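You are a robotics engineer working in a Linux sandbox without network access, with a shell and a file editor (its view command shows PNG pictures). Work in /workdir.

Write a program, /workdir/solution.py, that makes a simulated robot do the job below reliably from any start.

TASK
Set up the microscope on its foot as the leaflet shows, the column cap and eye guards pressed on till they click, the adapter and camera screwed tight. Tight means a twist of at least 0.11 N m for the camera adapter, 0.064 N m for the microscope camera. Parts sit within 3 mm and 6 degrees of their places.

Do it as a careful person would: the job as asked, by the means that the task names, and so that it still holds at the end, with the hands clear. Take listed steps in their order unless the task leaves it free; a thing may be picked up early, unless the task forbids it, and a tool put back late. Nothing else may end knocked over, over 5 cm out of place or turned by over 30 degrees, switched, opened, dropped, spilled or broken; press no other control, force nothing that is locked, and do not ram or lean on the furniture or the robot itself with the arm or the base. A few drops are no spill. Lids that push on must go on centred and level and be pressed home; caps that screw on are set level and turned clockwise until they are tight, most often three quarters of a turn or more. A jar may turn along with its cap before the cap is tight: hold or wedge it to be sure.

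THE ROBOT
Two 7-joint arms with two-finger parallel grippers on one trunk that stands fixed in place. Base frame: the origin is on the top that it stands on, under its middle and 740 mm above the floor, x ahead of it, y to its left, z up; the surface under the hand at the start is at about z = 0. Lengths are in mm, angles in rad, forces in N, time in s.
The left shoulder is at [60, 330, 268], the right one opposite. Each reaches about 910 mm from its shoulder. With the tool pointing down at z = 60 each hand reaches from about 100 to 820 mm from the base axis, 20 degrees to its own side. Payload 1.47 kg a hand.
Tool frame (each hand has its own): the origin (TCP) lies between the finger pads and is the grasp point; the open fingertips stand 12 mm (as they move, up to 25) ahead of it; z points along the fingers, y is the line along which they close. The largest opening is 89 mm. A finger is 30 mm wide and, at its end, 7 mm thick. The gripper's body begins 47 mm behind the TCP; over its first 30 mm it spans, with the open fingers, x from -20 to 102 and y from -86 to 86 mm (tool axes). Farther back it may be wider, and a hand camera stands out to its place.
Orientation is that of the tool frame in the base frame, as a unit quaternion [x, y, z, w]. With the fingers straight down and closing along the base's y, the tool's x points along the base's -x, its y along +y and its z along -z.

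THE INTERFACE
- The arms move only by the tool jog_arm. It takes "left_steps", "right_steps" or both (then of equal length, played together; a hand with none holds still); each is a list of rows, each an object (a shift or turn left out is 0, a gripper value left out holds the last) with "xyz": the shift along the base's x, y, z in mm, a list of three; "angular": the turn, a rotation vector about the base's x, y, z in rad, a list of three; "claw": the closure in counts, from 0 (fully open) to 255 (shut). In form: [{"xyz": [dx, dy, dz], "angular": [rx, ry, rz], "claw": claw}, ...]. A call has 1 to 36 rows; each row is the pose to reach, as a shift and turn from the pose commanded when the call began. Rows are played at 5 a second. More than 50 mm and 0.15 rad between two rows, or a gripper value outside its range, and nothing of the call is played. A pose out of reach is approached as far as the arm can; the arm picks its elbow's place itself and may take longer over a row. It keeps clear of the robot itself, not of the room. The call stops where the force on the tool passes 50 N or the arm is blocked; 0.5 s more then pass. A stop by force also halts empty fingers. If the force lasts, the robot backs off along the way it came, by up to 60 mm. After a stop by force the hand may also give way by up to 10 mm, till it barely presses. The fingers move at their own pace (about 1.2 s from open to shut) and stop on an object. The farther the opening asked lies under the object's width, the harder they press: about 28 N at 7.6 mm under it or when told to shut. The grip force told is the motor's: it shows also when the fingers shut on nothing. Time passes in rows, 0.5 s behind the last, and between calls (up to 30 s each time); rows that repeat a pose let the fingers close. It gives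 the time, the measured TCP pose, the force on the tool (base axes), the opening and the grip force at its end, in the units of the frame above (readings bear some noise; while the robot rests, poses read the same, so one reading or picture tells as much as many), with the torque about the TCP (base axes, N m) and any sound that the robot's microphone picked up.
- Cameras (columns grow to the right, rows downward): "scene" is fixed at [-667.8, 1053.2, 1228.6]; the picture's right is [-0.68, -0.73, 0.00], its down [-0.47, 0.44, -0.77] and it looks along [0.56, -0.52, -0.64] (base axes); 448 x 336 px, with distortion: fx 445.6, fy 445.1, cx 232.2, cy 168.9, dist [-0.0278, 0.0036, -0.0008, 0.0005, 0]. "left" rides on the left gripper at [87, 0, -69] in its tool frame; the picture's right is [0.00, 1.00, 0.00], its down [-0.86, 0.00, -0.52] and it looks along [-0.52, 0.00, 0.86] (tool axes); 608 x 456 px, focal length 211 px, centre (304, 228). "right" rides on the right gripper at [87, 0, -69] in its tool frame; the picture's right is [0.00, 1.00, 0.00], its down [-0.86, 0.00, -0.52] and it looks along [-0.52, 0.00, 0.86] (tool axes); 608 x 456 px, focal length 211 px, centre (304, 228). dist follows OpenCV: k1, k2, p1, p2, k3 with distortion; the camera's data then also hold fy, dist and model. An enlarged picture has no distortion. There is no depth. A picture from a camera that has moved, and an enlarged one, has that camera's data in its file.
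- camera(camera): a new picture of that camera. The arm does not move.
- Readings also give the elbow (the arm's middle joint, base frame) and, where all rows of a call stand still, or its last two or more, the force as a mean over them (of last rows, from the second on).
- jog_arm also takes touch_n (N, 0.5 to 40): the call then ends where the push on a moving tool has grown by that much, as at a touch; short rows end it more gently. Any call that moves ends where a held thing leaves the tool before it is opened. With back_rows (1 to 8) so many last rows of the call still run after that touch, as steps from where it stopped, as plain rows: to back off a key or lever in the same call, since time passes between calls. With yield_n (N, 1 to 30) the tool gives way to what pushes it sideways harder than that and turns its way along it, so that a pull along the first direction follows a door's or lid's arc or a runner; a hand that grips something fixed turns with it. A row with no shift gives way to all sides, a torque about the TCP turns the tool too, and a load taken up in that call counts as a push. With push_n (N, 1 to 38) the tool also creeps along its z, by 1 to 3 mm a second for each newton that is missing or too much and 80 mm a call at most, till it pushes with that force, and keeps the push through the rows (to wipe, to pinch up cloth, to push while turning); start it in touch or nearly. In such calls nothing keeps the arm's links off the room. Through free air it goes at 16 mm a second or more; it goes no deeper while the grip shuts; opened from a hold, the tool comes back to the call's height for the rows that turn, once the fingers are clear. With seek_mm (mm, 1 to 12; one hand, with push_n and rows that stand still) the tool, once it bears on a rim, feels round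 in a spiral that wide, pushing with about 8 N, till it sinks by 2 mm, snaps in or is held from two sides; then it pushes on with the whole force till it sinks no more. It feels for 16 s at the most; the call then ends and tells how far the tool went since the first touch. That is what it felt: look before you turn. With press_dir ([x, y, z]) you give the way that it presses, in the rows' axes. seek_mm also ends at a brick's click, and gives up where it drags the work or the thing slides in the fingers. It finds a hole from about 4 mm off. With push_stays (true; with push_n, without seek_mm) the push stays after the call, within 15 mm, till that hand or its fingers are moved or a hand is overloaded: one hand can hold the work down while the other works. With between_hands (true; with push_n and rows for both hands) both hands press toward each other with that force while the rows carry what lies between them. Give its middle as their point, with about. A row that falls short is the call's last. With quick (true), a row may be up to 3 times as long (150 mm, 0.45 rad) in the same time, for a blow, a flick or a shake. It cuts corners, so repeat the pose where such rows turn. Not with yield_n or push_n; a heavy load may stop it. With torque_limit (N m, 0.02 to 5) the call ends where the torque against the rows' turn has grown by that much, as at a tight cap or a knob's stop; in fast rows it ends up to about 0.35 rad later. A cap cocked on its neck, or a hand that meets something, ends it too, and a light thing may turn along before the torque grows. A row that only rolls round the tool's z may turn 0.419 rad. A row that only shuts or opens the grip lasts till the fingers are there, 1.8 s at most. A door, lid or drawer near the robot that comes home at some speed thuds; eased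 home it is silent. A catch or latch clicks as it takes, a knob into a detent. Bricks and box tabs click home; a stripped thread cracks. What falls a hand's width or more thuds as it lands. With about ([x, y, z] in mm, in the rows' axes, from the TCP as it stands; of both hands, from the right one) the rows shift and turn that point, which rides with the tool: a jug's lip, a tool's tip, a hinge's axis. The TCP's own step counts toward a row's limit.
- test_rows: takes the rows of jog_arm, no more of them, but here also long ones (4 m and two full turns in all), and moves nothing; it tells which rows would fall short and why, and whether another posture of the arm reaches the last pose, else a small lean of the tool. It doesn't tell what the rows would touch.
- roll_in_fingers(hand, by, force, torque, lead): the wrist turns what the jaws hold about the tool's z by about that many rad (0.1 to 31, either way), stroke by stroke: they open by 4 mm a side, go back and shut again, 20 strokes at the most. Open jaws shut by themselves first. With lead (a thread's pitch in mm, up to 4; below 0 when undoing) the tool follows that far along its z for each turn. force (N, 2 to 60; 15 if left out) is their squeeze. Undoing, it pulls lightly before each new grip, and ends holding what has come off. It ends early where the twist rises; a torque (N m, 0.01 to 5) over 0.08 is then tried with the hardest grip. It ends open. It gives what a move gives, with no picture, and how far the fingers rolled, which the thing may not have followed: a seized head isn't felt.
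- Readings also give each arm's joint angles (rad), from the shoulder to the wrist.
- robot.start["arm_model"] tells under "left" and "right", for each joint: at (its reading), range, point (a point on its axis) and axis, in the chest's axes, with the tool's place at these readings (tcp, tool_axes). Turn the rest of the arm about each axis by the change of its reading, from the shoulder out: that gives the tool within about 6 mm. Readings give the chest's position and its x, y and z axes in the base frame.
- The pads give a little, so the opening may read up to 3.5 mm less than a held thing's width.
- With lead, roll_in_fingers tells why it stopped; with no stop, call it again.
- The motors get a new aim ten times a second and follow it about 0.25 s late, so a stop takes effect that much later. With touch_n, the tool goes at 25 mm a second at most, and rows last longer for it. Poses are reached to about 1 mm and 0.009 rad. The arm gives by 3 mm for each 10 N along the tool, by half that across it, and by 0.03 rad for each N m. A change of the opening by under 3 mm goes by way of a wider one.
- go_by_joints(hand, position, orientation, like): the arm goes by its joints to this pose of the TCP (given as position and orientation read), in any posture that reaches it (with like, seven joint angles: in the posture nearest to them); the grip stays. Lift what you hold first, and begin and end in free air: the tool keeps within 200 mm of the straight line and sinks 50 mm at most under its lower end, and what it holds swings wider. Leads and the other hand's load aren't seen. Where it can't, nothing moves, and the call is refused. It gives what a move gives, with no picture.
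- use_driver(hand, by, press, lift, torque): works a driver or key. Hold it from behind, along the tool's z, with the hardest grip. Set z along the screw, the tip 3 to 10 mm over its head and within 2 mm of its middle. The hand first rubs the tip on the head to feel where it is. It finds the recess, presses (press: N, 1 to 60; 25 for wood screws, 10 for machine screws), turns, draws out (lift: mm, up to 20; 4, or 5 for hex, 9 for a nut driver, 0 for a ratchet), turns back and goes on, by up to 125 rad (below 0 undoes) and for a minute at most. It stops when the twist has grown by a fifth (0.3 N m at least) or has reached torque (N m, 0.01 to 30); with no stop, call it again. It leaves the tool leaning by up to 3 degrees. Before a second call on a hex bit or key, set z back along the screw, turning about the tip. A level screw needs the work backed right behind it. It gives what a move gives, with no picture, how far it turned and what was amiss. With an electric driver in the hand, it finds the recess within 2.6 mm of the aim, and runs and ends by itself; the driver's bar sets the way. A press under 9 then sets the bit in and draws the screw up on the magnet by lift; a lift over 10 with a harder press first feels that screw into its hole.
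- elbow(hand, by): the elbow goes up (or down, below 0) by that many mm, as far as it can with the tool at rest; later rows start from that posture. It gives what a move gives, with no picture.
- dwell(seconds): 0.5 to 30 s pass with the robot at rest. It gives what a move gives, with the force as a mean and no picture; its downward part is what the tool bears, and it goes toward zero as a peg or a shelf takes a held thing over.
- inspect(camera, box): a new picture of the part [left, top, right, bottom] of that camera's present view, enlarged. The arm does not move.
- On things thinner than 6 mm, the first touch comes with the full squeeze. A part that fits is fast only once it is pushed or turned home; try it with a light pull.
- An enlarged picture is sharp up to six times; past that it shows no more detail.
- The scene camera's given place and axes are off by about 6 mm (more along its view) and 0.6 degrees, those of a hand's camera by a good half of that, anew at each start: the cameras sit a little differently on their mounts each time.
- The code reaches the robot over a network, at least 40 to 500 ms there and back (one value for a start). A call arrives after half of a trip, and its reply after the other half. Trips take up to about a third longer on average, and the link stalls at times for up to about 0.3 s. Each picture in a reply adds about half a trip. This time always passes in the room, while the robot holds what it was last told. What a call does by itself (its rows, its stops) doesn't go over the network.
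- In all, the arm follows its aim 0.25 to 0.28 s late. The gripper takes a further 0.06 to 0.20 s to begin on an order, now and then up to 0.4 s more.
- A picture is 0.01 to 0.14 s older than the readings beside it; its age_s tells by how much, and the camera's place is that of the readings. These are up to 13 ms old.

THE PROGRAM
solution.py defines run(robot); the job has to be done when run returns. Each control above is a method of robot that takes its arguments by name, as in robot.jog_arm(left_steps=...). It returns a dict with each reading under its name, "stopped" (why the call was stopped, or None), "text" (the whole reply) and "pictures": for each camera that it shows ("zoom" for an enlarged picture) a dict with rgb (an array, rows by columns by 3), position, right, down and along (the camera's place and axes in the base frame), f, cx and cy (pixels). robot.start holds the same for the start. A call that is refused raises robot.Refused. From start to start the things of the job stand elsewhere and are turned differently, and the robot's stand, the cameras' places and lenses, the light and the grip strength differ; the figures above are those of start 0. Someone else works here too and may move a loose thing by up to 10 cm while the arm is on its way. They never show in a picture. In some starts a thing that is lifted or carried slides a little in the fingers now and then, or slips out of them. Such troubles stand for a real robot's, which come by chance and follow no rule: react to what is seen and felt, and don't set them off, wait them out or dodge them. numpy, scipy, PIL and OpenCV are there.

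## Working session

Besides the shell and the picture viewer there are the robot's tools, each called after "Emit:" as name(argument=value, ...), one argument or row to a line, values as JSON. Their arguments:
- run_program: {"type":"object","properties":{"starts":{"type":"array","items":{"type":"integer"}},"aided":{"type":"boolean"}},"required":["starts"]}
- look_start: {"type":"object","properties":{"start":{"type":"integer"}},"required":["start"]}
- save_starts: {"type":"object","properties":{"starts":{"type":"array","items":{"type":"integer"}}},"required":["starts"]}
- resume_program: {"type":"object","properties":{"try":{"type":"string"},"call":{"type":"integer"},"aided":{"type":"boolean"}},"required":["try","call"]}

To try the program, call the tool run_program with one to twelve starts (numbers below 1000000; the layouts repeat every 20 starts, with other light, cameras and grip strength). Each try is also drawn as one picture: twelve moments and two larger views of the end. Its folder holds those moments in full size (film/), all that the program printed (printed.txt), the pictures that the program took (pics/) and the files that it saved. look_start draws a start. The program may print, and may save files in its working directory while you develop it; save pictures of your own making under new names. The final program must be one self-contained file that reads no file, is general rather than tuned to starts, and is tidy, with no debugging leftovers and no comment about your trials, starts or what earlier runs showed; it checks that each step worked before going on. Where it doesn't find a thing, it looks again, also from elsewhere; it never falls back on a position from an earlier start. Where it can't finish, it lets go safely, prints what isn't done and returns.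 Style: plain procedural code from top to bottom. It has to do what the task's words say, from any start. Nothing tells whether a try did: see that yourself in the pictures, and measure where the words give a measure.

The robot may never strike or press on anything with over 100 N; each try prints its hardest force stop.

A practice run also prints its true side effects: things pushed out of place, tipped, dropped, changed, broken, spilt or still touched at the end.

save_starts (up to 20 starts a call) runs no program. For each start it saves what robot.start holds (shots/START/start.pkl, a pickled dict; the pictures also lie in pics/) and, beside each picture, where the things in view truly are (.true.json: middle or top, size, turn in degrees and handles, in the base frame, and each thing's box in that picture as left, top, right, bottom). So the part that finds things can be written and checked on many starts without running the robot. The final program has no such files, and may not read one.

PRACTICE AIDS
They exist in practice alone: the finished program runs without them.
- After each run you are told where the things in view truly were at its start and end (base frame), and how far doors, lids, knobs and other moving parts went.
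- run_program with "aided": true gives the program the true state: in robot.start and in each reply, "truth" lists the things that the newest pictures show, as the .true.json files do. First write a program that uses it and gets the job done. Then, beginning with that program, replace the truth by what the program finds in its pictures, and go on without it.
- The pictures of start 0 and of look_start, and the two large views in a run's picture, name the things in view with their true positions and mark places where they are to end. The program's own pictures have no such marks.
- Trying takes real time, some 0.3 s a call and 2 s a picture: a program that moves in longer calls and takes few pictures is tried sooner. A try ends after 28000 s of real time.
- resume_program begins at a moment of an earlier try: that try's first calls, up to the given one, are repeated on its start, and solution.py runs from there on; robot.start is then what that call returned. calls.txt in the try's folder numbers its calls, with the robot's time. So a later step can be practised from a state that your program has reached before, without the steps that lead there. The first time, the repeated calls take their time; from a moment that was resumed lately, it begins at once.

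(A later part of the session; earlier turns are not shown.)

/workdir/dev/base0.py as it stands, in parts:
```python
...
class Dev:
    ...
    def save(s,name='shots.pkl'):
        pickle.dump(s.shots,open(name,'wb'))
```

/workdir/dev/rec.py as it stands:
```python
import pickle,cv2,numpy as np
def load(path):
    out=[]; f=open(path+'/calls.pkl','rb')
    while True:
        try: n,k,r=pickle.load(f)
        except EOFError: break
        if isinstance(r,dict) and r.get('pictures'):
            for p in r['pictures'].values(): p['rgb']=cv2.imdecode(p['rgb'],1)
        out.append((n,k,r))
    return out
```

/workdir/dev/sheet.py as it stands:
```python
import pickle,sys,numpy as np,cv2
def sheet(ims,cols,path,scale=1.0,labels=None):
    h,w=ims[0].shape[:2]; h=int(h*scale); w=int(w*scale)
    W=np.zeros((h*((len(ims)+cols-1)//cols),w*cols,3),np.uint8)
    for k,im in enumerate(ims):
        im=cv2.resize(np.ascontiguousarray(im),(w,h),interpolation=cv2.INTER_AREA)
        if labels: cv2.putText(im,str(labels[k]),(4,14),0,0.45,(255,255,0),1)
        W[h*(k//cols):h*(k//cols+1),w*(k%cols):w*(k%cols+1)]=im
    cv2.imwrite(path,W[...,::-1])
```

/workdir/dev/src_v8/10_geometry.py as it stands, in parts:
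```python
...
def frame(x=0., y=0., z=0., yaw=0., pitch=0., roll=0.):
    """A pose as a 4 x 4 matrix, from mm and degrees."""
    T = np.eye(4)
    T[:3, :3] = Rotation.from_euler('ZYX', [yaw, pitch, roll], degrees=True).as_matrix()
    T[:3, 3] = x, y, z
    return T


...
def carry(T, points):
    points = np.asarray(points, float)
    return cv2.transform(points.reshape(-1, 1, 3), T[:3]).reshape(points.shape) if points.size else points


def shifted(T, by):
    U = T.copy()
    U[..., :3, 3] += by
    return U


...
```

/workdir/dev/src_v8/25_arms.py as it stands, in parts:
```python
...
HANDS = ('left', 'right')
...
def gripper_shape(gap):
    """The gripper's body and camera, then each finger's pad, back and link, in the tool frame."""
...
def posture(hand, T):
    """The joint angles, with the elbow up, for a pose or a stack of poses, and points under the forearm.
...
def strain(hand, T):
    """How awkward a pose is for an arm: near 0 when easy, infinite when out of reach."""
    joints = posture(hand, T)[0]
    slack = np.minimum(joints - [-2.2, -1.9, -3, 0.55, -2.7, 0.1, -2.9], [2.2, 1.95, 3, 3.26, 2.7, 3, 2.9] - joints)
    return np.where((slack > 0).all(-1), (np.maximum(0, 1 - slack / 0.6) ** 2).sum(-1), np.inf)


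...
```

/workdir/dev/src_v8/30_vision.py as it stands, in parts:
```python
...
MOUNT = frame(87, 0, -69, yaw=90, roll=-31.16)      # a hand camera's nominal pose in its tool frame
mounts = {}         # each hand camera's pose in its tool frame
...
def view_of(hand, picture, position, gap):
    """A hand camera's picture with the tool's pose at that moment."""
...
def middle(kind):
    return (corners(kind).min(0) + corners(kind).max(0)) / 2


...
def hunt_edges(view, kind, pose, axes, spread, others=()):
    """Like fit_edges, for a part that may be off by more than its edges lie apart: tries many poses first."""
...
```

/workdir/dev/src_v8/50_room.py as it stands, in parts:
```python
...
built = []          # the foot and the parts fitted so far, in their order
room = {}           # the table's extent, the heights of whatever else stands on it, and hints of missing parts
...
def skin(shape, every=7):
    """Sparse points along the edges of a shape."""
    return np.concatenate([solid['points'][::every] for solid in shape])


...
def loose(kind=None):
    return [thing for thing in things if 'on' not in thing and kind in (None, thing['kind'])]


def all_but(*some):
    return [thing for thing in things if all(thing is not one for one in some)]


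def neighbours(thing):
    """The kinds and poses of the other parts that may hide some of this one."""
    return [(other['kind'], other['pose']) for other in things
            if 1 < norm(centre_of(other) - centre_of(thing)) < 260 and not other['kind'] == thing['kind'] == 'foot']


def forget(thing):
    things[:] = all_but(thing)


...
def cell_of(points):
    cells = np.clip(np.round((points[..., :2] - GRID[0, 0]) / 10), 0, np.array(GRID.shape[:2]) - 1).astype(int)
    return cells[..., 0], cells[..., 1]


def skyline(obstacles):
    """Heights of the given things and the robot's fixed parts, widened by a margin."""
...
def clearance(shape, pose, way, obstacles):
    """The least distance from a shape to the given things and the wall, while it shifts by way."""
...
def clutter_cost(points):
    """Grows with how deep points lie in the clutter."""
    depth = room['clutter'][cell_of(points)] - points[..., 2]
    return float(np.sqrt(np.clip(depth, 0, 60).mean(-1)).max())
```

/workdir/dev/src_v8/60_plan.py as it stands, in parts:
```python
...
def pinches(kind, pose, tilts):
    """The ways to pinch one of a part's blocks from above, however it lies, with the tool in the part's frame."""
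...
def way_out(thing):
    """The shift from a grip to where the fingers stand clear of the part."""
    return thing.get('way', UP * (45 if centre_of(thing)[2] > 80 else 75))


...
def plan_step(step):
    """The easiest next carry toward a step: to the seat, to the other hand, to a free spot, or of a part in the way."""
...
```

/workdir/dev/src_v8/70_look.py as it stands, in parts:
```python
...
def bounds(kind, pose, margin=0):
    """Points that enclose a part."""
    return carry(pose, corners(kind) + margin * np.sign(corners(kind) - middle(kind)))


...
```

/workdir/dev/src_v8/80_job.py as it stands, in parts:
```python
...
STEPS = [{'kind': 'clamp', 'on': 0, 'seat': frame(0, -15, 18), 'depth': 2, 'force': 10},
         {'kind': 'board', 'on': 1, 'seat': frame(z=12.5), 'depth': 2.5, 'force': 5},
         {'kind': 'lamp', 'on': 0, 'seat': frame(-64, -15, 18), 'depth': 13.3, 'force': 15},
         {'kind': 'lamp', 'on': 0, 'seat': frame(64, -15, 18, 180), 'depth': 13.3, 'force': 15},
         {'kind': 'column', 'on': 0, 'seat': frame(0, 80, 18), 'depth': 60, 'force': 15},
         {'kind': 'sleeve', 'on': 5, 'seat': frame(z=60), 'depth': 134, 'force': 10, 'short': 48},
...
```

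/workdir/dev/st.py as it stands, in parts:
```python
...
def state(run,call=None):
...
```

View /workdir/v/searches.png

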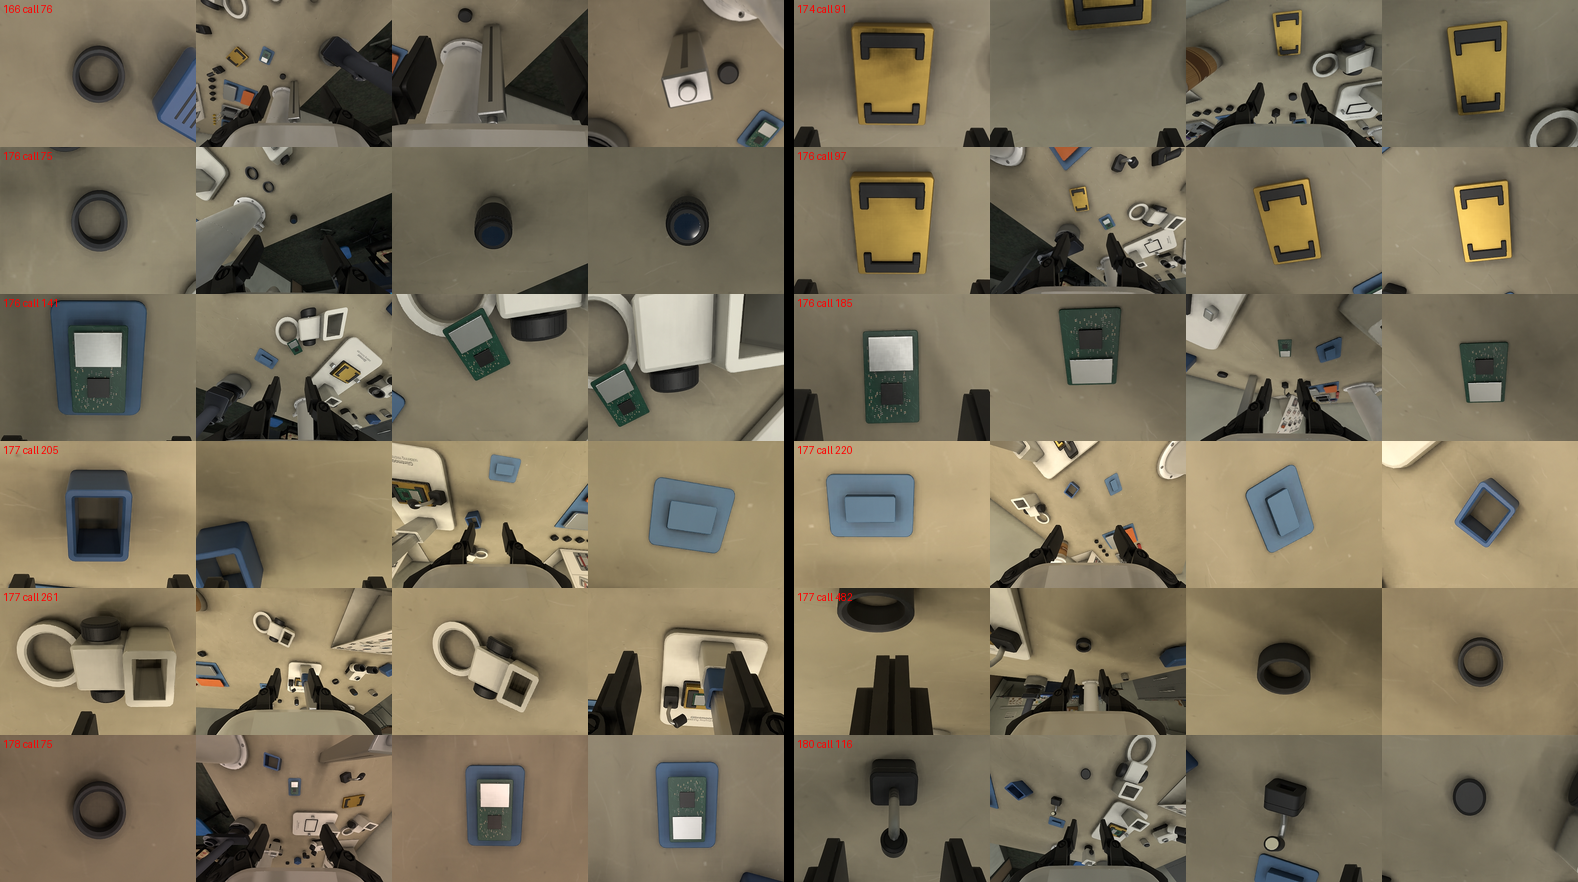

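Emit:
run_program(
  starts=[183,184,187,189,190,191,192,195],
)

```text
start 183: the program ran to its end; ended at 1335 s after 561 calls; force stops 0; side effects: none; picture: runs/034_start183/film.png
truly, at the start (base frame, mm): microscope foot middle [297.0, 193.0, 39.0], turned -88.0 degrees; board clamp middle [169.0, 370.0, 8.0], turned -127.0 degrees; practice board middle [272.0, 405.0, 14.0], turned -90.0 degrees; spot lamp middle [431.0, 439.0, 34.0], turned -159.0 degrees; spot lamp middle [329.0, 565.0, 34.0], turned -128.0 degrees; microscope column middle [499.0, 570.0, 97.0], turned 165.0 degrees; spacer sleeve middle [484.0, 175.0, 18.0], turned -1.0 degrees; focus bracket middle [515.0, 336.0, 32.0], turned 75.0 degrees; zoom body middle [178.0, -21.0, 48.0], turned -159.0 degrees; prism head middle [384.0, -28.0, 35.0], turned -131.0 degrees; microscope eyepiece middle [255.0, -239.0, 25.0], turned -64.0 degrees; microscope eyepiece middle [494.0, -58.0, 25.0], turned 143.0 degrees; column cap middle [359.0, 331.0, 7.0], turned 156.0 degrees; eye guard middle [498.0, 47.0, 7.0], turned 100.0 degrees; eye guard middle [363.0, -175.0, 7.0], turned 160.0 degrees; microscope camera middle [490.0, -230.0, 20.0], turned -37.0 degrees
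truly, at the end (base frame, mm): microscope foot middle [297.0, 194.0, 39.0], turned -88.0 degrees; board clamp middle [282.0, 193.0, 26.0], turned -88.0 degrees; practice board middle [282.0, 192.0, 32.0], turned -88.0 degrees; spot lamp middle [280.0, 250.0, 52.0], turned -88.0 degrees; spot lamp middle [284.0, 136.0, 52.0], turned 92.0 degrees; microscope column middle [376.0, 197.0, 115.0], turned -88.0 degrees; spacer sleeve middle [377.0, 197.0, 96.0], turned -88.0 degrees; focus bracket middle [322.0, 195.0, 145.0], turned -88.0 degrees; zoom body middle [281.0, 194.0, 151.0], turned -90.0 degrees; prism head middle [275.0, 194.0, 219.0], turned -90.0 degrees; microscope eyepiece middle [235.0, 163.0, 248.0], turned -27.0 degrees; microscope eyepiece middle [235.0, 225.0, 248.0], turned -130.0 degrees; column cap middle [376.0, 197.0, 211.0], turned 96.0 degrees; eye guard middle [220.0, 225.0, 269.0], turned -171.0 degrees; eye guard middle [220.0, 163.0, 269.0], turned 117.0 degrees; camera adapter middle [302.0, 194.0, 251.0], turned -49.0 degrees
The microscope is set up.

start 184: the program ran to its end; ended at 1591 s after 630 calls; force stops 0; side effects: none; picture: runs/034_start184/film.png
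truly, at the start (base frame, mm): microscope foot middle [367.0, -138.0, 39.0], turned -93.0 degrees; board clamp middle [355.0, 217.0, 8.0], turned -86.0 degrees; practice board middle [272.0, 105.0, 14.0], turned -90.0 degrees; spot lamp middle [134.0, 187.0, 34.0], turned 82.0 degrees; spot lamp middle [462.0, 198.0, 34.0], turned -85.0 degrees; microscope column middle [424.0, 9.0, 97.0], turned 30.0 degrees; spacer sleeve middle [589.0, 115.0, 18.0], turned 0.0 degrees; focus bracket middle [573.0, -28.0, 32.0], turned -172.0 degrees; zoom body middle [154.0, -148.0, 48.0], turned 100.0 degrees; prism head middle [370.0, -397.0, 35.0], turned -109.0 degrees; microscope eyepiece middle [142.0, -452.0, 25.0], turned -25.0 degrees; microscope eyepiece middle [433.0, -492.0, 25.0], turned -2.0 degrees; column cap middle [541.0, 266.0, 7.0], turned 64.0 degrees; eye guard middle [470.0, -280.0, 7.0], turned -135.0 degrees; eye guard middle [214.0, -361.0, 7.0], turned 158.0 degrees; camera adapter middle [174.0, -267.0, 18.0], turned -116.0 degrees
truly, at the end (base frame, mm): microscope foot middle [367.0, -138.0, 39.0], turned -93.0 degrees; board clamp middle [353.0, -137.0, 26.0], turned -93.0 degrees; practice board middle [353.0, -138.0, 32.0], turned -93.0 degrees; spot lamp middle [350.0, -194.0, 52.0], turned 87.0 degrees; spot lamp middle [356.0, -80.0, 52.0], turned -93.0 degrees; microscope column middle [447.0, -143.0, 115.0], turned -93.0 degrees; spacer sleeve middle [447.0, -143.0, 96.0], turned -93.0 degrees; focus bracket middle [393.0, -140.0, 145.0], turned -93.0 degrees; zoom body middle [351.0, -137.0, 151.0], turned -96.0 degrees; prism head middle [345.0, -137.0, 219.0], turned -95.0 degrees; microscope eyepiece middle [309.0, -103.0, 248.0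], turned 35.0 degrees; microscope eyepiece middle [303.0, -165.0, 248.0], turned 10.0 degrees; column cap middle [446.0, -143.0, 211.0], turned 64.0 degrees; eye guard middle [288.0, -163.0, 269.0], turned -174.0 degrees; eye guard middle [293.0, -102.0, 269.0], turned 111.0 degrees; camera adapter middle [372.0, -139.0, 251.0], turned -77.0 degrees
The microscope is set up.

start 187: the program ran to its end; ended at 1104 s after 523 calls; force stops 0; side effects: none; picture: runs/034_start187/film.png
truly, at the start (base frame, mm): microscope foot middle [373.0, -38.0, 39.0], turned -90.0 degrees; board clamp middle [229.0, 111.0, 8.0], turned 61.0 degrees; practice board middle [272.0, 205.0, 14.0], turned -90.0 degrees; spot lamp middle [575.0, 189.0, 34.0], turned -172.0 degrees; spot lamp middle [331.0, 360.0, 34.0], turned 54.0 degrees; microscope column middle [639.0, 249.0, 97.0], turned -51.0 degrees; spacer sleeve middle [503.0, 120.0, 18.0], turned -36.0 degrees; focus bracket middle [635.0, 60.0, 32.0], turned 26.0 degrees; zoom body middle [177.0, -5.0, 48.0], turned 77.0 degrees; prism head middle [444.0, -217.0, 35.0], turned -116.0 degrees; microscope eyepiece middle [203.0, -139.0, 25.0], turned -116.0 degrees; eye guard middle [169.0, -394.0, 7.0], turned 82.0 degrees; eye guard middle [429.0, -464.0, 7.0], turned 119.0 degrees; camera adapter middle [284.0, -159.0, 18.0], turned 160.0 degrees; microscope camera middle [379.0, -392.0, 20.0], turned -131.0 degrees; leaflet middle [644.0, -298.0, 133.0], turned -92.0 degrees
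truly, at the end (base frame, mm): microscope foot middle [373.0, -38.0, 39.0], turned -90.0 degrees; board clamp middle [358.0, -38.0, 26.0], turned 91.0 degrees; practice board middle [359.0, -38.0, 32.0], turned -89.0 degrees; spot lamp middle [358.0, 19.0, 52.0], turned -89.0 degrees; spot lamp middle [358.0, -96.0, 52.0], turned 90.0 degrees; microscope column middle [453.0, -37.0, 115.0], turned -90.0 degrees; spacer sleeve middle [453.0, -37.0, 96.0], turned -90.0 degrees; focus bracket middle [398.0, -37.0, 145.0], turned -90.0 degrees; zoom body middle [357.0, -37.0, 151.0], turned -91.0 degrees; prism head middle [351.0, -37.0, 219.0], turned -90.0 degrees; microscope eyepiece middle [312.0, -6.0, 248.0], turned 151.0 degrees; microscope eyepiece middle [312.0, -68.0, 248.0], turned -62.0 degrees; column cap middle [452.0, -37.0, 211.0], turned 90.0 degrees; eye guard middle [296.0, -6.0, 269.0], turned -69.0 degrees; eye guard middle [296.0, -68.0, 269.0], turned -20.0 degrees; camera adapter middle [378.0, -37.0, 251.0], turned -12.0 degrees
The microscope is set up.

start 189: the program ran to its end; ended at 1338 s after 605 calls; force stops 0; side effects: none; picture: runs/034_start189/film.png
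truly, at the start (base frame, mm): microscope foot middle [392.0, 20.0, 39.0], turned -89.0 degrees; board clamp middle [182.0, 330.0, 8.0], turned 104.0 degrees; practice board middle [272.0, 305.0, 14.0], turned -90.0 degrees; spot lamp middle [415.0, 160.0, 34.0], turned 102.0 degrees; spot lamp middle [177.0, 121.0, 34.0], turned 56.0 degrees; microscope column middle [569.0, 28.0, 97.0], turned -166.0 degrees; spacer sleeve middle [555.0, 205.0, 18.0], turned 28.0 degrees; focus bracket middle [403.0, 251.0, 32.0], turned -91.0 degrees; zoom body middle [168.0, -204.0, 48.0], turned -12.0 degrees; prism head middle [312.0, -168.0, 35.0], turned 114.0 degrees; microscope eyepiece middle [448.0, -321.0, 25.0], turned 91.0 degrees; microscope eyepiece middle [315.0, -342.0, 25.0], turned 1.0 degrees; column cap middle [520.0, 359.0, 7.0], turned -47.0 degrees; eye guard middle [133.0, -25.0, 7.0], turned -176.0 degrees; eye guard middle [179.0, -283.0, 7.0], turned -88.0 degrees; camera adapter middle [433.0, -151.0, 18.0], turned -7.0 degrees
truly, at the end (base frame, mm): microscope foot middle [393.0, 19.0, 39.0], turned -90.0 degrees; board clamp middle [378.0, 19.0, 26.0], turned -90.0 degrees; practice board middle [378.0, 19.0, 32.0], turned -90.0 degrees; spot lamp middle [377.0, 76.0, 52.0], turned -90.0 degrees; spot lamp middle [378.0, -38.0, 52.0], turned 90.0 degrees; microscope column middle [472.0, 20.0, 115.0], turned 90.0 degrees; spacer sleeve middle [473.0, 20.0, 96.0], turned 90.0 degrees; focus bracket middle [418.0, 20.0, 145.0], turned -90.0 degrees; zoom body middle [377.0, 20.0, 151.0], turned 88.0 degrees; prism head middle [371.0, 21.0, 219.0], turned -92.0 degrees; microscope eyepiece middle [330.0, -9.0, 248.0], turned -45.0 degrees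; column cap middle [472.0, 20.0, 211.0], turned -146.0 degrees; camera adapter middle [397.0, 20.0, 251.0], turned -130.0 degrees; microscope camera middle [533.0, 15.0, 28.0], turned 169.0 degrees; silicone pad middle [288.0, 615.0, 14.0], turned -90.0 degrees; pressure plate middle [382.0, 615.0, 16.0], turned -90.0 degrees
Not done: camera

start 190: the program ran to its end; ended at 1183 s after 487 calls; force stops 0; side effects: none; picture: runs/034_start190/film.png
truly, at the start (base frame, mm): microscope foot middle [293.0, 67.0, 39.0], turned -88.0 degrees; board clamp middle [476.0, 388.0, 8.0], turned 95.0 degrees; practice board middle [272.0, 305.0, 14.0], turned -90.0 degrees; spot lamp middle [449.0, 308.0, 34.0], turned 175.0 degrees; spot lamp middle [545.0, 255.0, 34.0], turned -32.0 degrees; microscope column middle [530.0, 502.0, 97.0], turned -62.0 degrees; spacer sleeve middle [567.0, 174.0, 18.0], turned -74.0 degrees; focus bracket middle [356.0, 210.0, 32.0], turned -89.0 degrees; zoom body middle [231.0, -137.0, 48.0], turned -177.0 degrees; prism head middle [465.0, -249.0, 35.0], turned 87.0 degrees; microscope eyepiece middle [435.0, -346.0, 25.0], turned 40.0 degrees; microscope eyepiece middle [319.0, -139.0, 25.0], turned 109.0 degrees; column cap middle [335.0, 445.0, 7.0], turned 66.0 degrees; eye guard middle [240.0, -261.0, 7.0], turned -143.0 degrees; eye guard middle [385.0, -135.0, 7.0], turned -89.0 degrees; camera adapter middle [141.0, -229.0, 18.0], turned -88.0 degrees
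truly, at the end (base frame, mm): microscope foot middle [293.0, 67.0, 39.0], turned -88.0 degrees; board clamp middle [278.0, 66.0, 26.0], turned -88.0 degrees; practice board middle [278.0, 66.0, 32.0], turned -89.0 degrees; spot lamp middle [279.0, 10.0, 52.0], turned 91.0 degrees; spot lamp middle [276.0, 124.0, 52.0], turned -88.0 degrees; microscope column middle [372.0, 70.0, 115.0], turned -88.0 degrees; spacer sleeve middle [373.0, 70.0, 96.0], turned 91.0 degrees; focus bracket middle [318.0, 69.0, 145.0], turned -88.0 degrees; zoom body middle [277.0, 68.0, 151.0], turned 89.0 degrees; prism head middle [270.0, 68.0, 219.0], turned -90.0 degrees; microscope eyepiece middle [231.0, 99.0, 248.0], turned 86.0 degrees; microscope eyepiece middle [231.0, 37.0, 248.0], turned 153.0 degrees; column cap middle [371.0, 70.0, 211.0], turned -18.0 degrees; eye guard middle [215.0, 99.0, 269.0], turned 177.0 degrees; eye guard middle [215.0, 37.0, 269.0], turned -172.0 degrees; camera adapter middle [297.0, 68.0, 251.0], turned 170.0 degrees
The microscope is set up.

start 191: the program ran to its end; ended at 1355 s after 557 calls; force stops 0; side effects: none; picture: runs/034_start191/film.png
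truly, at the start (base frame, mm): microscope foot middle [263.0, -260.0, 39.0], turned 94.0 degrees; board clamp middle [138.0, -110.0, 8.0], turned 12.0 degrees; practice board middle [272.0, 5.0, 14.0], turned -90.0 degrees; spot lamp middle [428.0, 111.0, 34.0], turned -149.0 degrees; spot lamp middle [535.0, 10.0, 34.0], turned 167.0 degrees; microscope column middle [293.0, 121.0, 97.0], turned -81.0 degrees; spacer sleeve middle [479.0, -251.0, 18.0], turned 0.0 degrees; focus bracket middle [647.0, -108.0, 32.0], turned -169.0 degrees; zoom body middle [223.0, -418.0, 48.0], turned -20.0 degrees; prism head middle [364.0, -423.0, 35.0], turned -178.0 degrees; microscope eyepiece middle [223.0, -659.0, 25.0], turned 115.0 degrees; microscope eyepiece middle [443.0, -682.0, 25.0], turned 139.0 degrees; column cap middle [356.0, -86.0, 7.0], turned 79.0 degrees; eye guard middle [449.0, -522.0, 7.0], turned 118.0 degrees; eye guard middle [383.0, -683.0, 7.0], turned 93.0 degrees; camera adapter middle [406.0, -595.0, 18.0], turned 65.0 degrees
truly, at the end (base frame, mm): microscope foot middle [264.0, -260.0, 39.0], turned 94.0 degrees; board clamp middle [278.0, -258.0, 26.0], turned -85.0 degrees; practice board middle [278.0, -258.0, 32.0], turned 95.0 degrees; spot lamp middle [274.0, -202.0, 52.0], turned -86.0 degrees; spot lamp middle [283.0, -315.0, 52.0], turned 94.0 degrees; microscope column middle [184.0, -265.0, 115.0], turned -86.0 degrees; spacer sleeve middle [184.0, -265.0, 96.0], turned -86.0 degrees; focus bracket middle [238.0, -261.0, 145.0], turned 94.0 degrees; zoom body middle [280.0, -257.0, 151.0], turned 93.0 degrees; prism head middle [286.0, -256.0, 219.0], turned 93.0 degrees; microscope eyepiece middle [327.0, -285.0, 248.0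], turned 158.0 degrees; microscope eyepiece middle [325.0, -224.0, 248.0], turned -7.0 degrees; column cap middle [185.0, -265.0, 211.0], turned 13.0 degrees; eye guard middle [343.0, -285.0, 269.0], turned -109.0 degrees; eye guard middle [340.0, -223.0, 269.0], turned 129.0 degrees; camera adapter middle [260.0, -257.0, 251.0], turned 169.0 degrees
The microscope is set up.

start 192: the program ran to its end; ended at 1177 s after 575 calls; force stops 0; side effects: none; picture: runs/034_start192/film.png
truly, at the start (base frame, mm): microscope foot middle [388.0, -45.0, 39.0], turned 17.0 degrees; board clamp middle [162.0, 41.0, 8.0], turned 53.0 degrees; practice board middle [272.0, 205.0, 14.0], turned -90.0 degrees; spot lamp middle [406.0, 133.0, 34.0], turned 90.0 degrees; spot lamp middle [430.0, 297.0, 34.0], turned 58.0 degrees; microscope column middle [340.0, 215.0, 97.0], turned 138.0 degrees; spacer sleeve middle [348.0, 356.0, 18.0], turned 173.0 degrees; focus bracket middle [655.0, 123.0, 32.0], turned 153.0 degrees; zoom body middle [207.0, -102.0, 48.0], turned 170.0 degrees; prism head middle [370.0, -260.0, 35.0], turned -176.0 degrees; microscope eyepiece middle [285.0, -357.0, 25.0], turned 24.0 degrees; microscope eyepiece middle [472.0, -320.0, 25.0], turned 101.0 degrees; column cap middle [200.0, 188.0, 7.0], turned 65.0 degrees; eye guard middle [247.0, -211.0, 7.0], turned 86.0 degrees; eye guard middle [386.0, -368.0, 7.0], turned 179.0 degrees; camera adapter middle [201.0, -397.0, 18.0], turned -171.0 degrees
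truly, at the end (base frame, mm): microscope foot middle [388.0, -45.0, 39.0], turned 17.0 degrees; board clamp middle [392.0, -60.0, 26.0], turned 18.0 degrees; practice board middle [392.0, -60.0, 32.0], turned 18.0 degrees; spot lamp middle [337.0, -76.0, 52.0], turned 17.0 degrees; spot lamp middle [446.0, -43.0, 52.0], turned -163.0 degrees; microscope column middle [365.0, 31.0, 115.0], turned -163.0 degrees; spacer sleeve middle [364.0, 31.0, 96.0], turned -163.0 degrees; focus bracket middle [381.0, -21.0, 145.0], turned 17.0 degrees; zoom body middle [393.0, -61.0, 151.0], turned -164.0 degrees; prism head middle [395.0, -67.0, 219.0], turned 16.0 degrees; microscope eyepiece middle [376.0, -114.0, 248.0], turned 4.0 degrees; microscope eyepiece middle [436.0, -96.0, 248.0], turned 57.0 degrees; column cap middle [365.0, 30.0, 211.0], turned 116.0 degrees; eye guard middle [381.0, -129.0, 269.0], turned 93.0 degrees; eye guard middle [440.0, -111.0, 269.0], turned -163.0 degrees; camera adapter middle [388.0, -42.0, 251.0], turned 151.0 degrees
The microscope is set up.

start 195: the program ran to its end; ended at 1647 s after 677 calls; force stops 0; side effects: none; picture: runs/034_start195/film.png
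truly, at the start (base frame, mm): microscope foot middle [370.0, -250.0, 39.0], turned -90.0 degrees; board clamp middle [313.0, 152.0, 8.0], turned 53.0 degrees; practice board middle [272.0, 5.0, 14.0], turned -90.0 degrees; spot lamp middle [632.0, -132.0, 34.0], turned 159.0 degrees; spot lamp middle [545.0, -173.0, 34.0], turned -28.0 degrees; microscope column middle [638.0, 10.0, 97.0], turned -161.0 degrees; spacer sleeve middle [464.0, 161.0, 18.0], turned 139.0 degrees; focus bracket middle [377.0, -103.0, 32.0], turned -85.0 degrees; zoom body middle [181.0, -359.0, 48.0], turned -37.0 degrees; prism head middle [368.0, -447.0, 35.0], turned -123.0 degrees; microscope eyepiece middle [229.0, -670.0, 25.0], turned 63.0 degrees; microscope eyepiece middle [329.0, -616.0, 25.0], turned 71.0 degrees; column cap middle [415.0, 51.0, 7.0], turned 94.0 degrees; eye guard middle [459.0, -623.0, 7.0], turned -175.0 degrees; eye guard middle [120.0, -518.0, 7.0], turned -144.0 degrees; camera adapter middle [235.0, -505.0, 18.0], turned -153.0 degrees
truly, at the end (base frame, mm): microscope foot middle [370.0, -250.0, 39.0], turned -90.0 degrees; board clamp middle [355.0, -250.0, 26.0], turned -90.0 degrees; practice board middle [355.0, -251.0, 32.0], turned -90.0 degrees; spot lamp middle [355.0, -307.0, 52.0], turned 90.0 degrees; spot lamp middle [355.0, -193.0, 52.0], turned -90.0 degrees; microscope column middle [449.0, -250.0, 115.0], turned 90.0 degrees; spacer sleeve middle [450.0, -250.0, 96.0], turned -91.0 degrees; focus bracket middle [395.0, -249.0, 145.0], turned -90.0 degrees; zoom body middle [354.0, -249.0, 151.0], turned 90.0 degrees; prism head middle [347.0, -249.0, 219.0], turned -89.0 degrees; microscope eyepiece middle [307.0, -218.0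, 248.0], turned 108.0 degrees; microscope eyepiece middle [308.0, -280.0, 248.0], turned -167.0 degrees; column cap middle [449.0, -250.0, 211.0], turned 64.0 degrees; eye guard middle [292.0, -281.0, 269.0], turned -173.0 degrees; eye guard middle [292.0, -219.0, 269.0], turned 156.0 degrees; camera adapter middle [374.0, -249.0, 251.0], turned -144.0 degrees
The microscope is set up.
```

```bash
cd /workdir && python - <<'E'
import glob
from PIL import Image, ImageDraw
r='runs/034_start189'
rows=[l.split() for l in open(r+'/calls.txt') if l[0].isdigit()]
ins=[x for x in rows if x[3]=='inspect']
pics=sorted(glob.glob(r+'/pics/*_zoom.png'), key=lambda p:int(p.split('/')[-1].split('_')[0]))
W,H=380,285
sheet=Image.new('RGB',(W*4,H*3))
for j,(p,c) in enumerate(list(zip(pics,ins))[-12:]):
    im=Image.open(p).convert('RGB').resize((W,H), Image.LANCZOS)
    ImageDraw.Draw(im).text((3,3),p[-12:]+' call '+c[0]+' t'+c[1],fill='red')
    sheet.paste(im,(j%4*W,j//4*H))
sheet.save('v/fail189.png')
print(' '.join(x[0]+':'+x[1]+x[3][0] for x in rows[-60:]))
E
cat runs/034_start189/pics/$(ls runs/034_start189/pics | grep json | tail -1); cat dev/st.py; cat dev/x_drop.py
```

```text
546:1163.3j 547:1164.1j 548:1164.2i 549:1164.6t 550:1169.2j 551:1172.0j 552:1172.8j 553:1172.9i 554:1175.1e 555:1175.5t 556:1180.5j 557:1185.1j 558:1186.2j 559:1187.0j 560:1187.1i 561:1188.8t 562:1193.8j 563:1197.8j 564:1198.6j 565:1198.7i 566:1199.7i 567:1201.1t 568:1205.8j 569:1208.8j 570:1209.6j 571:1209.7i 572:1224.3t 573:1229.4j 574:1232.1j 575:1232.9j 576:1233.0i 577:1233.7i 578:1236.9t 579:1241.8j 580:1245.2j 581:1245.9j 582:1246.0i 583:1264.6t 584:1269.5j 585:1271.7j 586:1272.5j 587:1272.5i 588:1273.2i 589:1275.8t 590:1280.7j 591:1282.8j 592:1283.6j 593:1283.7i 594:1297.9t 595:1300.6j 596:1302.3j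 597:1302.3i 598:1303.0i 599:1305.2t 600:1310.1j 601:1313.1j 602:1313.8j 603:1314.1i 604:1334.5j 605:1337.5j
{"position": [594.3, -18.3, 283.1], "right": [-0.4983, -0.867, 0.0006], "down": [-0.7409, 0.4263, 0.519], "along": [-0.4501, 0.2582, -0.8547], "f": 877.0, "cx": 318.1, "cy": 502.3, "age_s": 0.024}"""load a planning state of a run"""
from rp import *
import time, data
data.note=lambda *a: None
def state(run,call=None):
    C=load('/workdir/runs/'+run)
    calls=sorted(int(re.search(r'state_(\d+)',f)[1]) for f in glob.glob('/workdir/runs/'+run+'/state_*.pkl'))
    call=calls[0] if call is None else call
    readings.clear(); readings.update(C[0][2])
    for n,k,r in C[1:call+1]:
        if isinstance(r,dict): readings.update(r)
    s=pickle.load(open('/workdir/runs/%s/state_%d.pkl'%(run,call),'rb'))
    things[:]=s['things']; built[:]=s['built']; room.update(hints=[]); room.update(s['room']); mounts.update(s['mounts']); table_tints.update(s['table_tints']); failures.clear()
    return C,calls
def drop_it(robot, hand, thing, rng, tilt=35):
    """dev: let a held part fall in free air"""
    here = measured(hand)
    goal = shifted(here, (centre_of(built[0]) - here[:3, 3]) * [1, 1, 0] * rng.uniform(0, 0.6))
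    goal[2, 3] = max(here[2, 3], radius(thing['kind']) * 1.3 + 60) + rng.uniform(0, 90)
    while skyline(all_but(thing))[cell_of(goal[:3, 3] + np.array([[0, 0, 0], [90, 0, 0], [-90, 0, 0], [0, 90, 0], [0, -90, 0]]))].max() > goal[2, 3] - 60 - radius(thing['kind']):
        goal[2, 3] += 20
    travel(robot, hand, goal, load=thing)
    play(robot, hand, line(measured(hand), measured(hand) @ frame(pitch=rng.uniform(-tilt, tilt), roll=rng.uniform(-tilt, tilt))))
    play(robot, hand, [measured(hand)] * 3, 89)
    note('DROPPED', thing['kind'], measured(hand), said())
    play(robot, hand, line(measured(hand), shifted(goal, [0, 0, 20])))

def run(robot):
    readings.update(robot.start); mounts.update(left=MOUNT, right=MOUNT)
    rng = np.random.default_rng(int(robot.start['pictures']['left']['rgb'].sum()))
    get_to_know(robot)
    for kind in rng.permutation(KINDS)[:COUNT]:
        kind = str(kind); failures.clear()
        if not loose(kind): continue
        thing = loose(kind)[0]
        step = {'kind': kind, 'on': 0, 'seat': frame(0, -15, 500), 'depth': 2}
        note('CASE', kind, _tm.strftime('%H:%M:%S'), 'cpu %.0f' % _tm.process_time())
        for _ in range(3):
            plan = plan_carry(thing, grips_of(thing), turned(thing['pose'], SYMMETRY[kind]), way_out(thing), 16)
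            ok = 'hand' in plan and reachable(robot, plan['hand'], plan['start'] @ plan['tool'], way_out(thing)) and take(robot, plan)
            if ok or not any(thing is t for t in things): break
        if not ok:
            note('no take', kind); continue
        hand = plan['hand']
        drop_it(robot, hand, thing, rng)
        last = measured(hand) @ thing['held']
        others = [t for t in loose(kind) if t is not thing]
        for t in others: t['on'] = None
        forget(thing)
        _t0[0] = _tm.process_time(); found = attempt = None
        try:
            found = search(robot, kind, last[:3, 3], hand)
            first = found and loose(kind)[0]['pose']
            note('FOUND', kind, first)
            result = 'lost'
            for attempt in range(6):
                if not loose(kind) and not search(robot, kind, last[:3, 3]): break
                if upright(loose(kind)[0]):
                    thing = loose(kind)[0]
                    hand = look_at(robot, HANDS, centre_of(thing), [])
                    pose, support = hunt_loose(look(robot, hand, bounds(kind, thing['pose'], 3)), thing)
                    result = 'upright %.2f off %.1f' % (support, apart(pose, thing['pose'])[0]); thing['pose'] = pose
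                    break
                plan = next_carry(robot, step)
                if not plan: result = 'no plan'; break
                result = 'tries used up'
                if take(robot, plan): carry_out(robot, plan, step)
        except TimeoutError:
            result = 'timeout'
        for t in others: t.pop('on')
        note('RESULT', kind, found and first[2, :3], attempt, result)
        print('RESULT', kind, found and first[2, :3].round(1), attempt, result)
    clear_hands(robot)
KINDS = ['board','lamp','sleeve','bracket','head','eyepiece','cap','guard','lamp','eyepiece','head','board']; COUNT = 6
_t0 = [0]; _recognise = recognise
def recognise(*a):
    if _tm.process_time() - _t0[0] > 170: raise TimeoutError
    return _recognise(*a)
```

View /workdir/v/fail189.png

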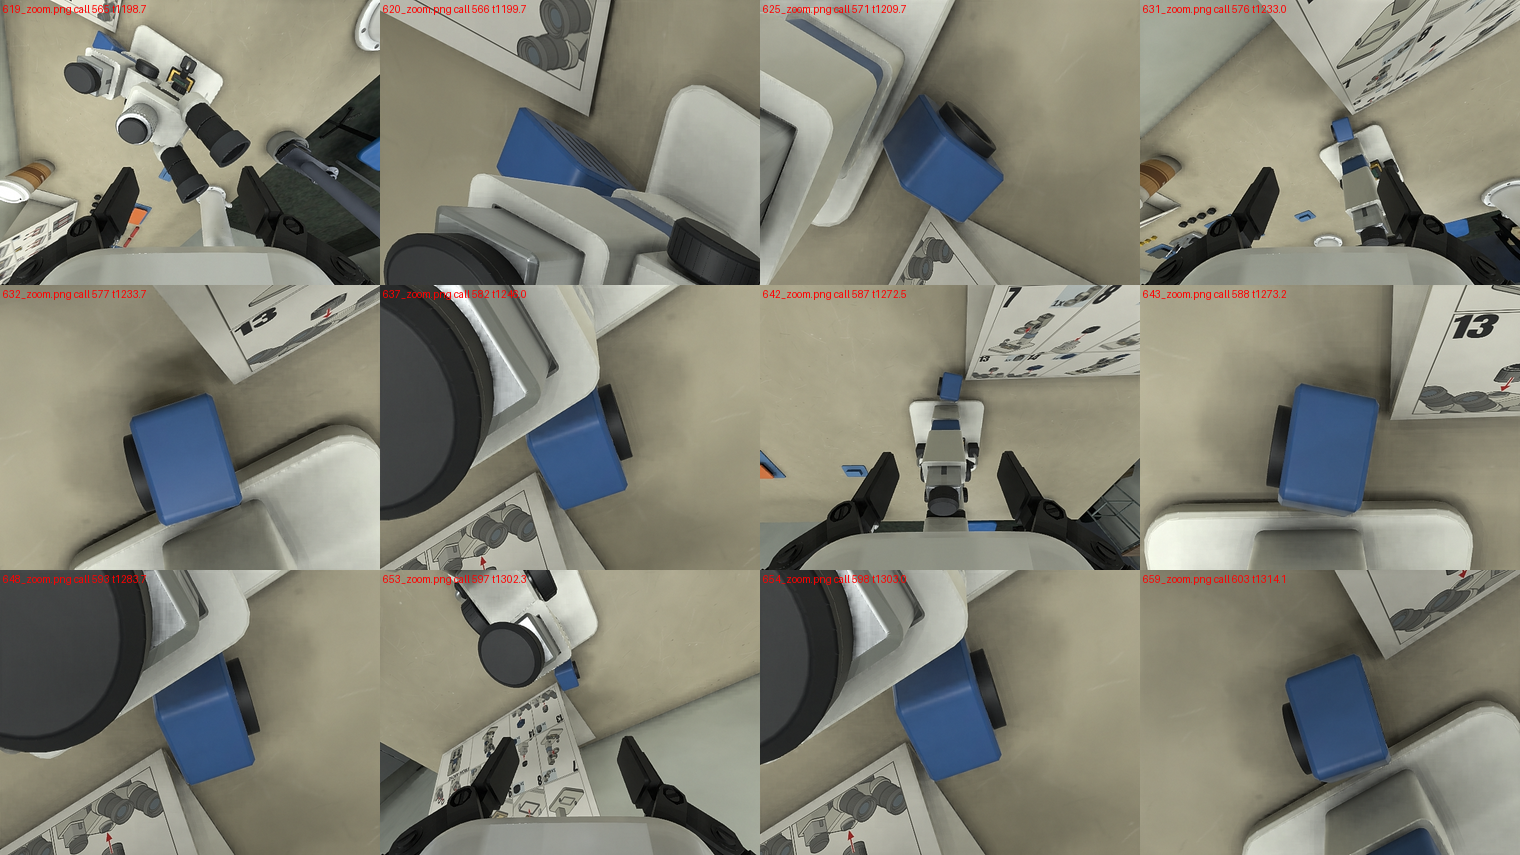

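```bash
cd /workdir && mkdir -p dev/keep189 && cp runs/034_start189/pics/* dev/keep189/ && python - <<'E'
import glob, json
from PIL import Image, ImageDraw
r='runs/034_start189'
rows=[l.split() for l in open(r+'/calls.txt') if l[0].isdigit()]
ins=[x for x in rows if x[3]=='inspect']
pics=sorted(glob.glob(r+'/pics/*_zoom.png'), key=lambda p:int(p.split('/')[-1].split('_')[0]))
W,H=300,225
sheet=Image.new('RGB',(W*4,H*2))
for j,(p,c) in enumerate(list(zip(pics,ins))[-20:-12]):
    im=Image.open(p).convert('RGB').resize((W,H), Image.LANCZOS)
    ImageDraw.Draw(im).text((3,3),p[-12:]+' call '+c[0]+' t'+c[1],fill='red')
    sheet.paste(im,(j%4*W,j//4*H)); print(c[0], json.load(open(p[:-3]+'json'))['position'])
sheet.save('v/fail189b.png')
print(' '.join(x[0]+':'+x[1]+x[3][0] for x in rows[-85:-55]))
E
ls -d runs/*start{9,29,49,69,109,149} 2>/dev/null; ls runs/030_start149/*.pkl | tail -20 | tr '\n' ' '; grep STEP runs/030_start149/log.txt | tail -2
```

```text
522 [481.3, -210.4, 179.9]
532 [395.9, -115.0, 533.8]
537 [428.7, -262.6, 283.6]
538 [428.8, -262.6, 283.7]
544 [487.8, 48.5, 283.9]
548 [428.3, -128.8, 283.8]
553 [347.5, -287.0, 283.0]
560 [535.8, -185.6, 282.8]
521:1094.9j 522:1094.9i 523:1099.2j 524:1101.1j 525:1102.3j 526:1107.1j 527:1108.7j 528:1111.8j 529:1114.5j 530:1116.1j 531:1117.7j 532:1117.8i 533:1118.8t 534:1124.0j 535:1128.6j 536:1129.3j 537:1129.4i 538:1130.0i 539:1132.4t 540:1137.4j 541:1142.0j 542:1142.7j 543:1143.5j 544:1143.6i 545:1159.0t 546:1163.3j 547:1164.1j 548:1164.2i 549:1164.6t 550:1169.2j
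runs/018_start49
runs/019_start49
runs/024_start69
runs/026_start109
runs/030_start149
runs/030_start149/calls.pkl runs/030_start149/state_109.pkl runs/030_start149/state_129.pkl runs/030_start149/state_147.pkl runs/030_start149/state_174.pkl runs/030_start149/state_195.pkl runs/030_start149/state_227.pkl runs/030_start149/state_250.pkl runs/030_start149/state_276.pkl runs/030_start149/state_299.pkl runs/030_start149/state_321.pkl runs/030_start149/state_341.pkl runs/030_start149/state_358.pkl runs/030_start149/state_400.pkl runs/030_start149/state_460.pkl runs/030_start149/state_55.pkl runs/030_start149/state_90.pkl 400 t997 STEP 15 adapter 06:41:50 cpu 231 rss 286
460 t1170 STEP 16 camera 06:46:55 cpu 238 rss 286
```

View /workdir/v/fail189b.png

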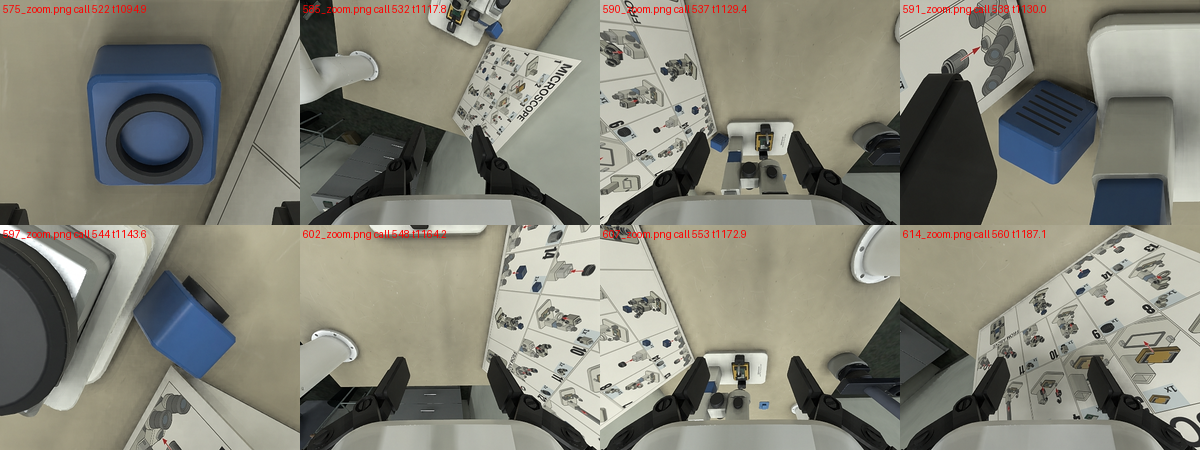

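```bash
cd /workdir/dev && cat data.py | head -20 && cat > f189.py <<'E'
from st import *
import json
from PIL import Image
state('030_start149',460)
def pic(n,hand):
    d=json.load(open('keep189/%d_zoom.json'%n)); d['rgb']=np.array(Image.open('keep189/%d_zoom.png'%n).convert('RGB'))
    R=Rotation.from_matrix(np.column_stack([d['right'],d['down'],d['along']])).as_matrix()@MOUNT[:3,:3].T
    return view_of(hand,d,np.array(d['position'])-R@MOUNT[:3,3],89)
if __name__=='__main__':
    mounts.update(left=MOUNT,right=MOUNT)
    forget(loose('camera')[0])
    print(room['table'], built[0]['pose'][:3,3])
    for n in (597,643,659):
        v=pic(n,'right'); best=(0,)
        for spin in range(0,90,10):
            T=frame(533,15,28,-10)@frame(roll=90)@frame(yaw=spin)@frame(*-middle('camera'))
            p,s=hunt_edges(v,'camera',T,frame(533,15,28),[4,4,3,6,6,6],neighbours({'kind':'camera','pose':T}))
            if s>best[0]: best=(s,spin,p)
        print(n,best[:2],carry(best[2],middle('camera')).round(1),best[2][2,:3].round(2),best[2][:3,2].round(2))
        if n==597: np.save('cam189.npy',best[2])
    i,j=cell_of(np.array([533,15.])); print(room['clutter'][i-5:i+14,j-9:j+9].astype(int))
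E
python f189.py
```

```text
import sys,glob,pickle; sys.path.insert(0,'/workdir/dev')
from rec import load
from sheet import sheet
for f in sorted(glob.glob('/workdir/src/*.py')): exec(compile(open(f).read(),f,'exec'))
NAMES={'microscope foot':'foot','board clamp':'clamp','practice board':'board','spot lamp':'lamp','microscope column':'column','spacer sleeve':'sleeve','focus bracket':'bracket','column cap':'cap','zoom body':'zoom','prism head':'head','microscope eyepiece':'eyepiece','eye guard':'guard','camera adapter':'adapter','microscope camera':'camera'}
OFF={'lamp':(-7.5,0),'bracket':(0,53.7),'head':(0,4.9)}
def true_things(C):
    d={}
    for n,k,r in C:
        if isinstance(r,dict):
            for t in r.get('truth',[]):
                if t['name'] in NAMES:
                    kind=NAMES[t['name']]; c=t['centre']
                    if not any(kk==kind and np.hypot(cc[0]-c[0],cc[1]-c[1])<5 for kk,cc in d):
                        d[kind,tuple(c)]=frame(c[0],c[1],12 if kind=='board' else 0,t['yaw'])@frame(*OFF.get(kind,(0,0)))
    return [(k[0],T) for k,T in d.items()]
def survey_data(path):
    C=load(path); rd=dict(C[0][2]); pics=[]
    for n,k,r in C[1:]:
        if n in('camera','inspect'):
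[ -45  740 -545  995] [392.70513405  18.41027856   0.43575045]
597 (np.float64(0.6943250700013508), 70) [529.9  14.5  26.8] [0.92 0.39 0.01] [-0.19 -0.98  0.01]
643 (np.float64(0.8427450013733422), 70) [532.5  18.6  25. ] [ 0.91  0.41 -0.01] [-0.19 -0.98 -0.01]
659 (np.float64(0.8372174507095402), 70) [534.3  17.7  26.7] [ 0.92  0.39 -0.01] [-0.19 -0.98 -0.01]
[[  0   0   0   0   0   0   0   0   0   0   0   0   0   0   0   0   0   0]
 [  0   0   0   0   0   0   0   0   0   0   0   0   0   0   0   0   0   0]
 [  0   0   0   0   0   0   0   0   0   0   0   0   0   0   0   0   0   0]
 [  0   0   0   0   0   0   0   0   0   0   0   0   0   0   0   0   0   0]
 [  0   0   0   0   0   0   0   0   0   0   0   0   0   0   0   0   0   0]
 [  0   0   0   0   0   0   0   0   0   0   0   0   0   0   0   0   0   0]
 [129 101  73  73 101   0   0   0   0   0   0   0   0   0   0   0   0   0]
 [269 115 101  73 101 143   0   0   0   0   0   0   0   0   0   0   0   0]
 [283 255 115  87  87  45 129  87   0   0   0   0   0   0   0   0   0   0]
 [297 283 255 101 101  59  59   0   0   0   0   0   0   0   0   0   0   0]
 [297 297 269 255 101  87  45  17   0 213   0   0   0   0   0   0   0   0]
 [297 297 283 269 241 101   0  17   0   0   0   0   0   0   0   0   0   0]
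 [297 297 297 283 269 143   0   0   0   0   0   0   0   0   0   0   0   0]
 [297 297 283 283 283 255   0   0   0   0   0   0   0   0   0   0   0   0]
 [283 283 283 269 269 269  73   0   0   0   0   0   0   0   0   0   0   0]
 [269 283 269 269 255 255 101   0   0   0   0   0   0   0   0   0   0   0]
 [269 269 269 255 255 241 241   0   0   0   0   0   0   0   0   0   0   0]
 [255 269 255 255 241 241 241   0   0   0   0   0   0   0   0   0   0   0]
 [255 255 255 241 241 227 241   0   0   0   0   0   0   0   0   0   0   0]]
```

```bash
cd /workdir/dev && cat > f189b.py <<'E'
from f189 import *
th=loose('camera')[0]; T=np.load('cam189.npy'); th['pose']=shifted(T,np.array([533,15,28])-carry(T,middle('camera'))); 
print('floor',bounds('camera',th['pose'])[:,2].min())
t=time.time(); p=plan_step(STEPS[-1]); print('plan',p['cost'],p.get('hand'),time.time()-t)
for tilts in ((0,25,-25),(12,-12)):
  rows=[]
  for g in pinches('camera',th['pose'],tilts):
    tool=th['pose']@g['tool']; shape=gripper_shape(round(g['width']+7)); back=way_out(th)
    pts=carry(tool,skin(shape))
    for hand in HANDS:
        fore=posture(hand,tool)[1]; H=skyline(all_but(th))
        c=[g['cost'],max(strain(hand,tool),strain(hand,shifted(tool,back))),clutter_cost(np.array([pts,pts+back/2])),clutter_cost(fore),max(0,(H[cell_of(fore)]-fore[:,2]).max()+10)/5]
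        rows.append((clearance(shape,tool,back,all_but(th)),sum(c),hand,g['width'],tool[:3,2].round(2),tool[:3,0].round(2),np.round(c,1)))
  print(tilts,len(rows))
  for r in sorted(rows,key=lambda r:(r[0]<0.2)*(100-r[0])+r[1]*(r[0]>0.2))[:5]: print('  clear %.1f sum %.1f'%r[:2],*r[2:])
E
python f189b.py
```

```text
floor -0.6691128253107301
plan 18 None 0.6275293827056885
(0, 25, -25) 0
(12, -12) 0
```

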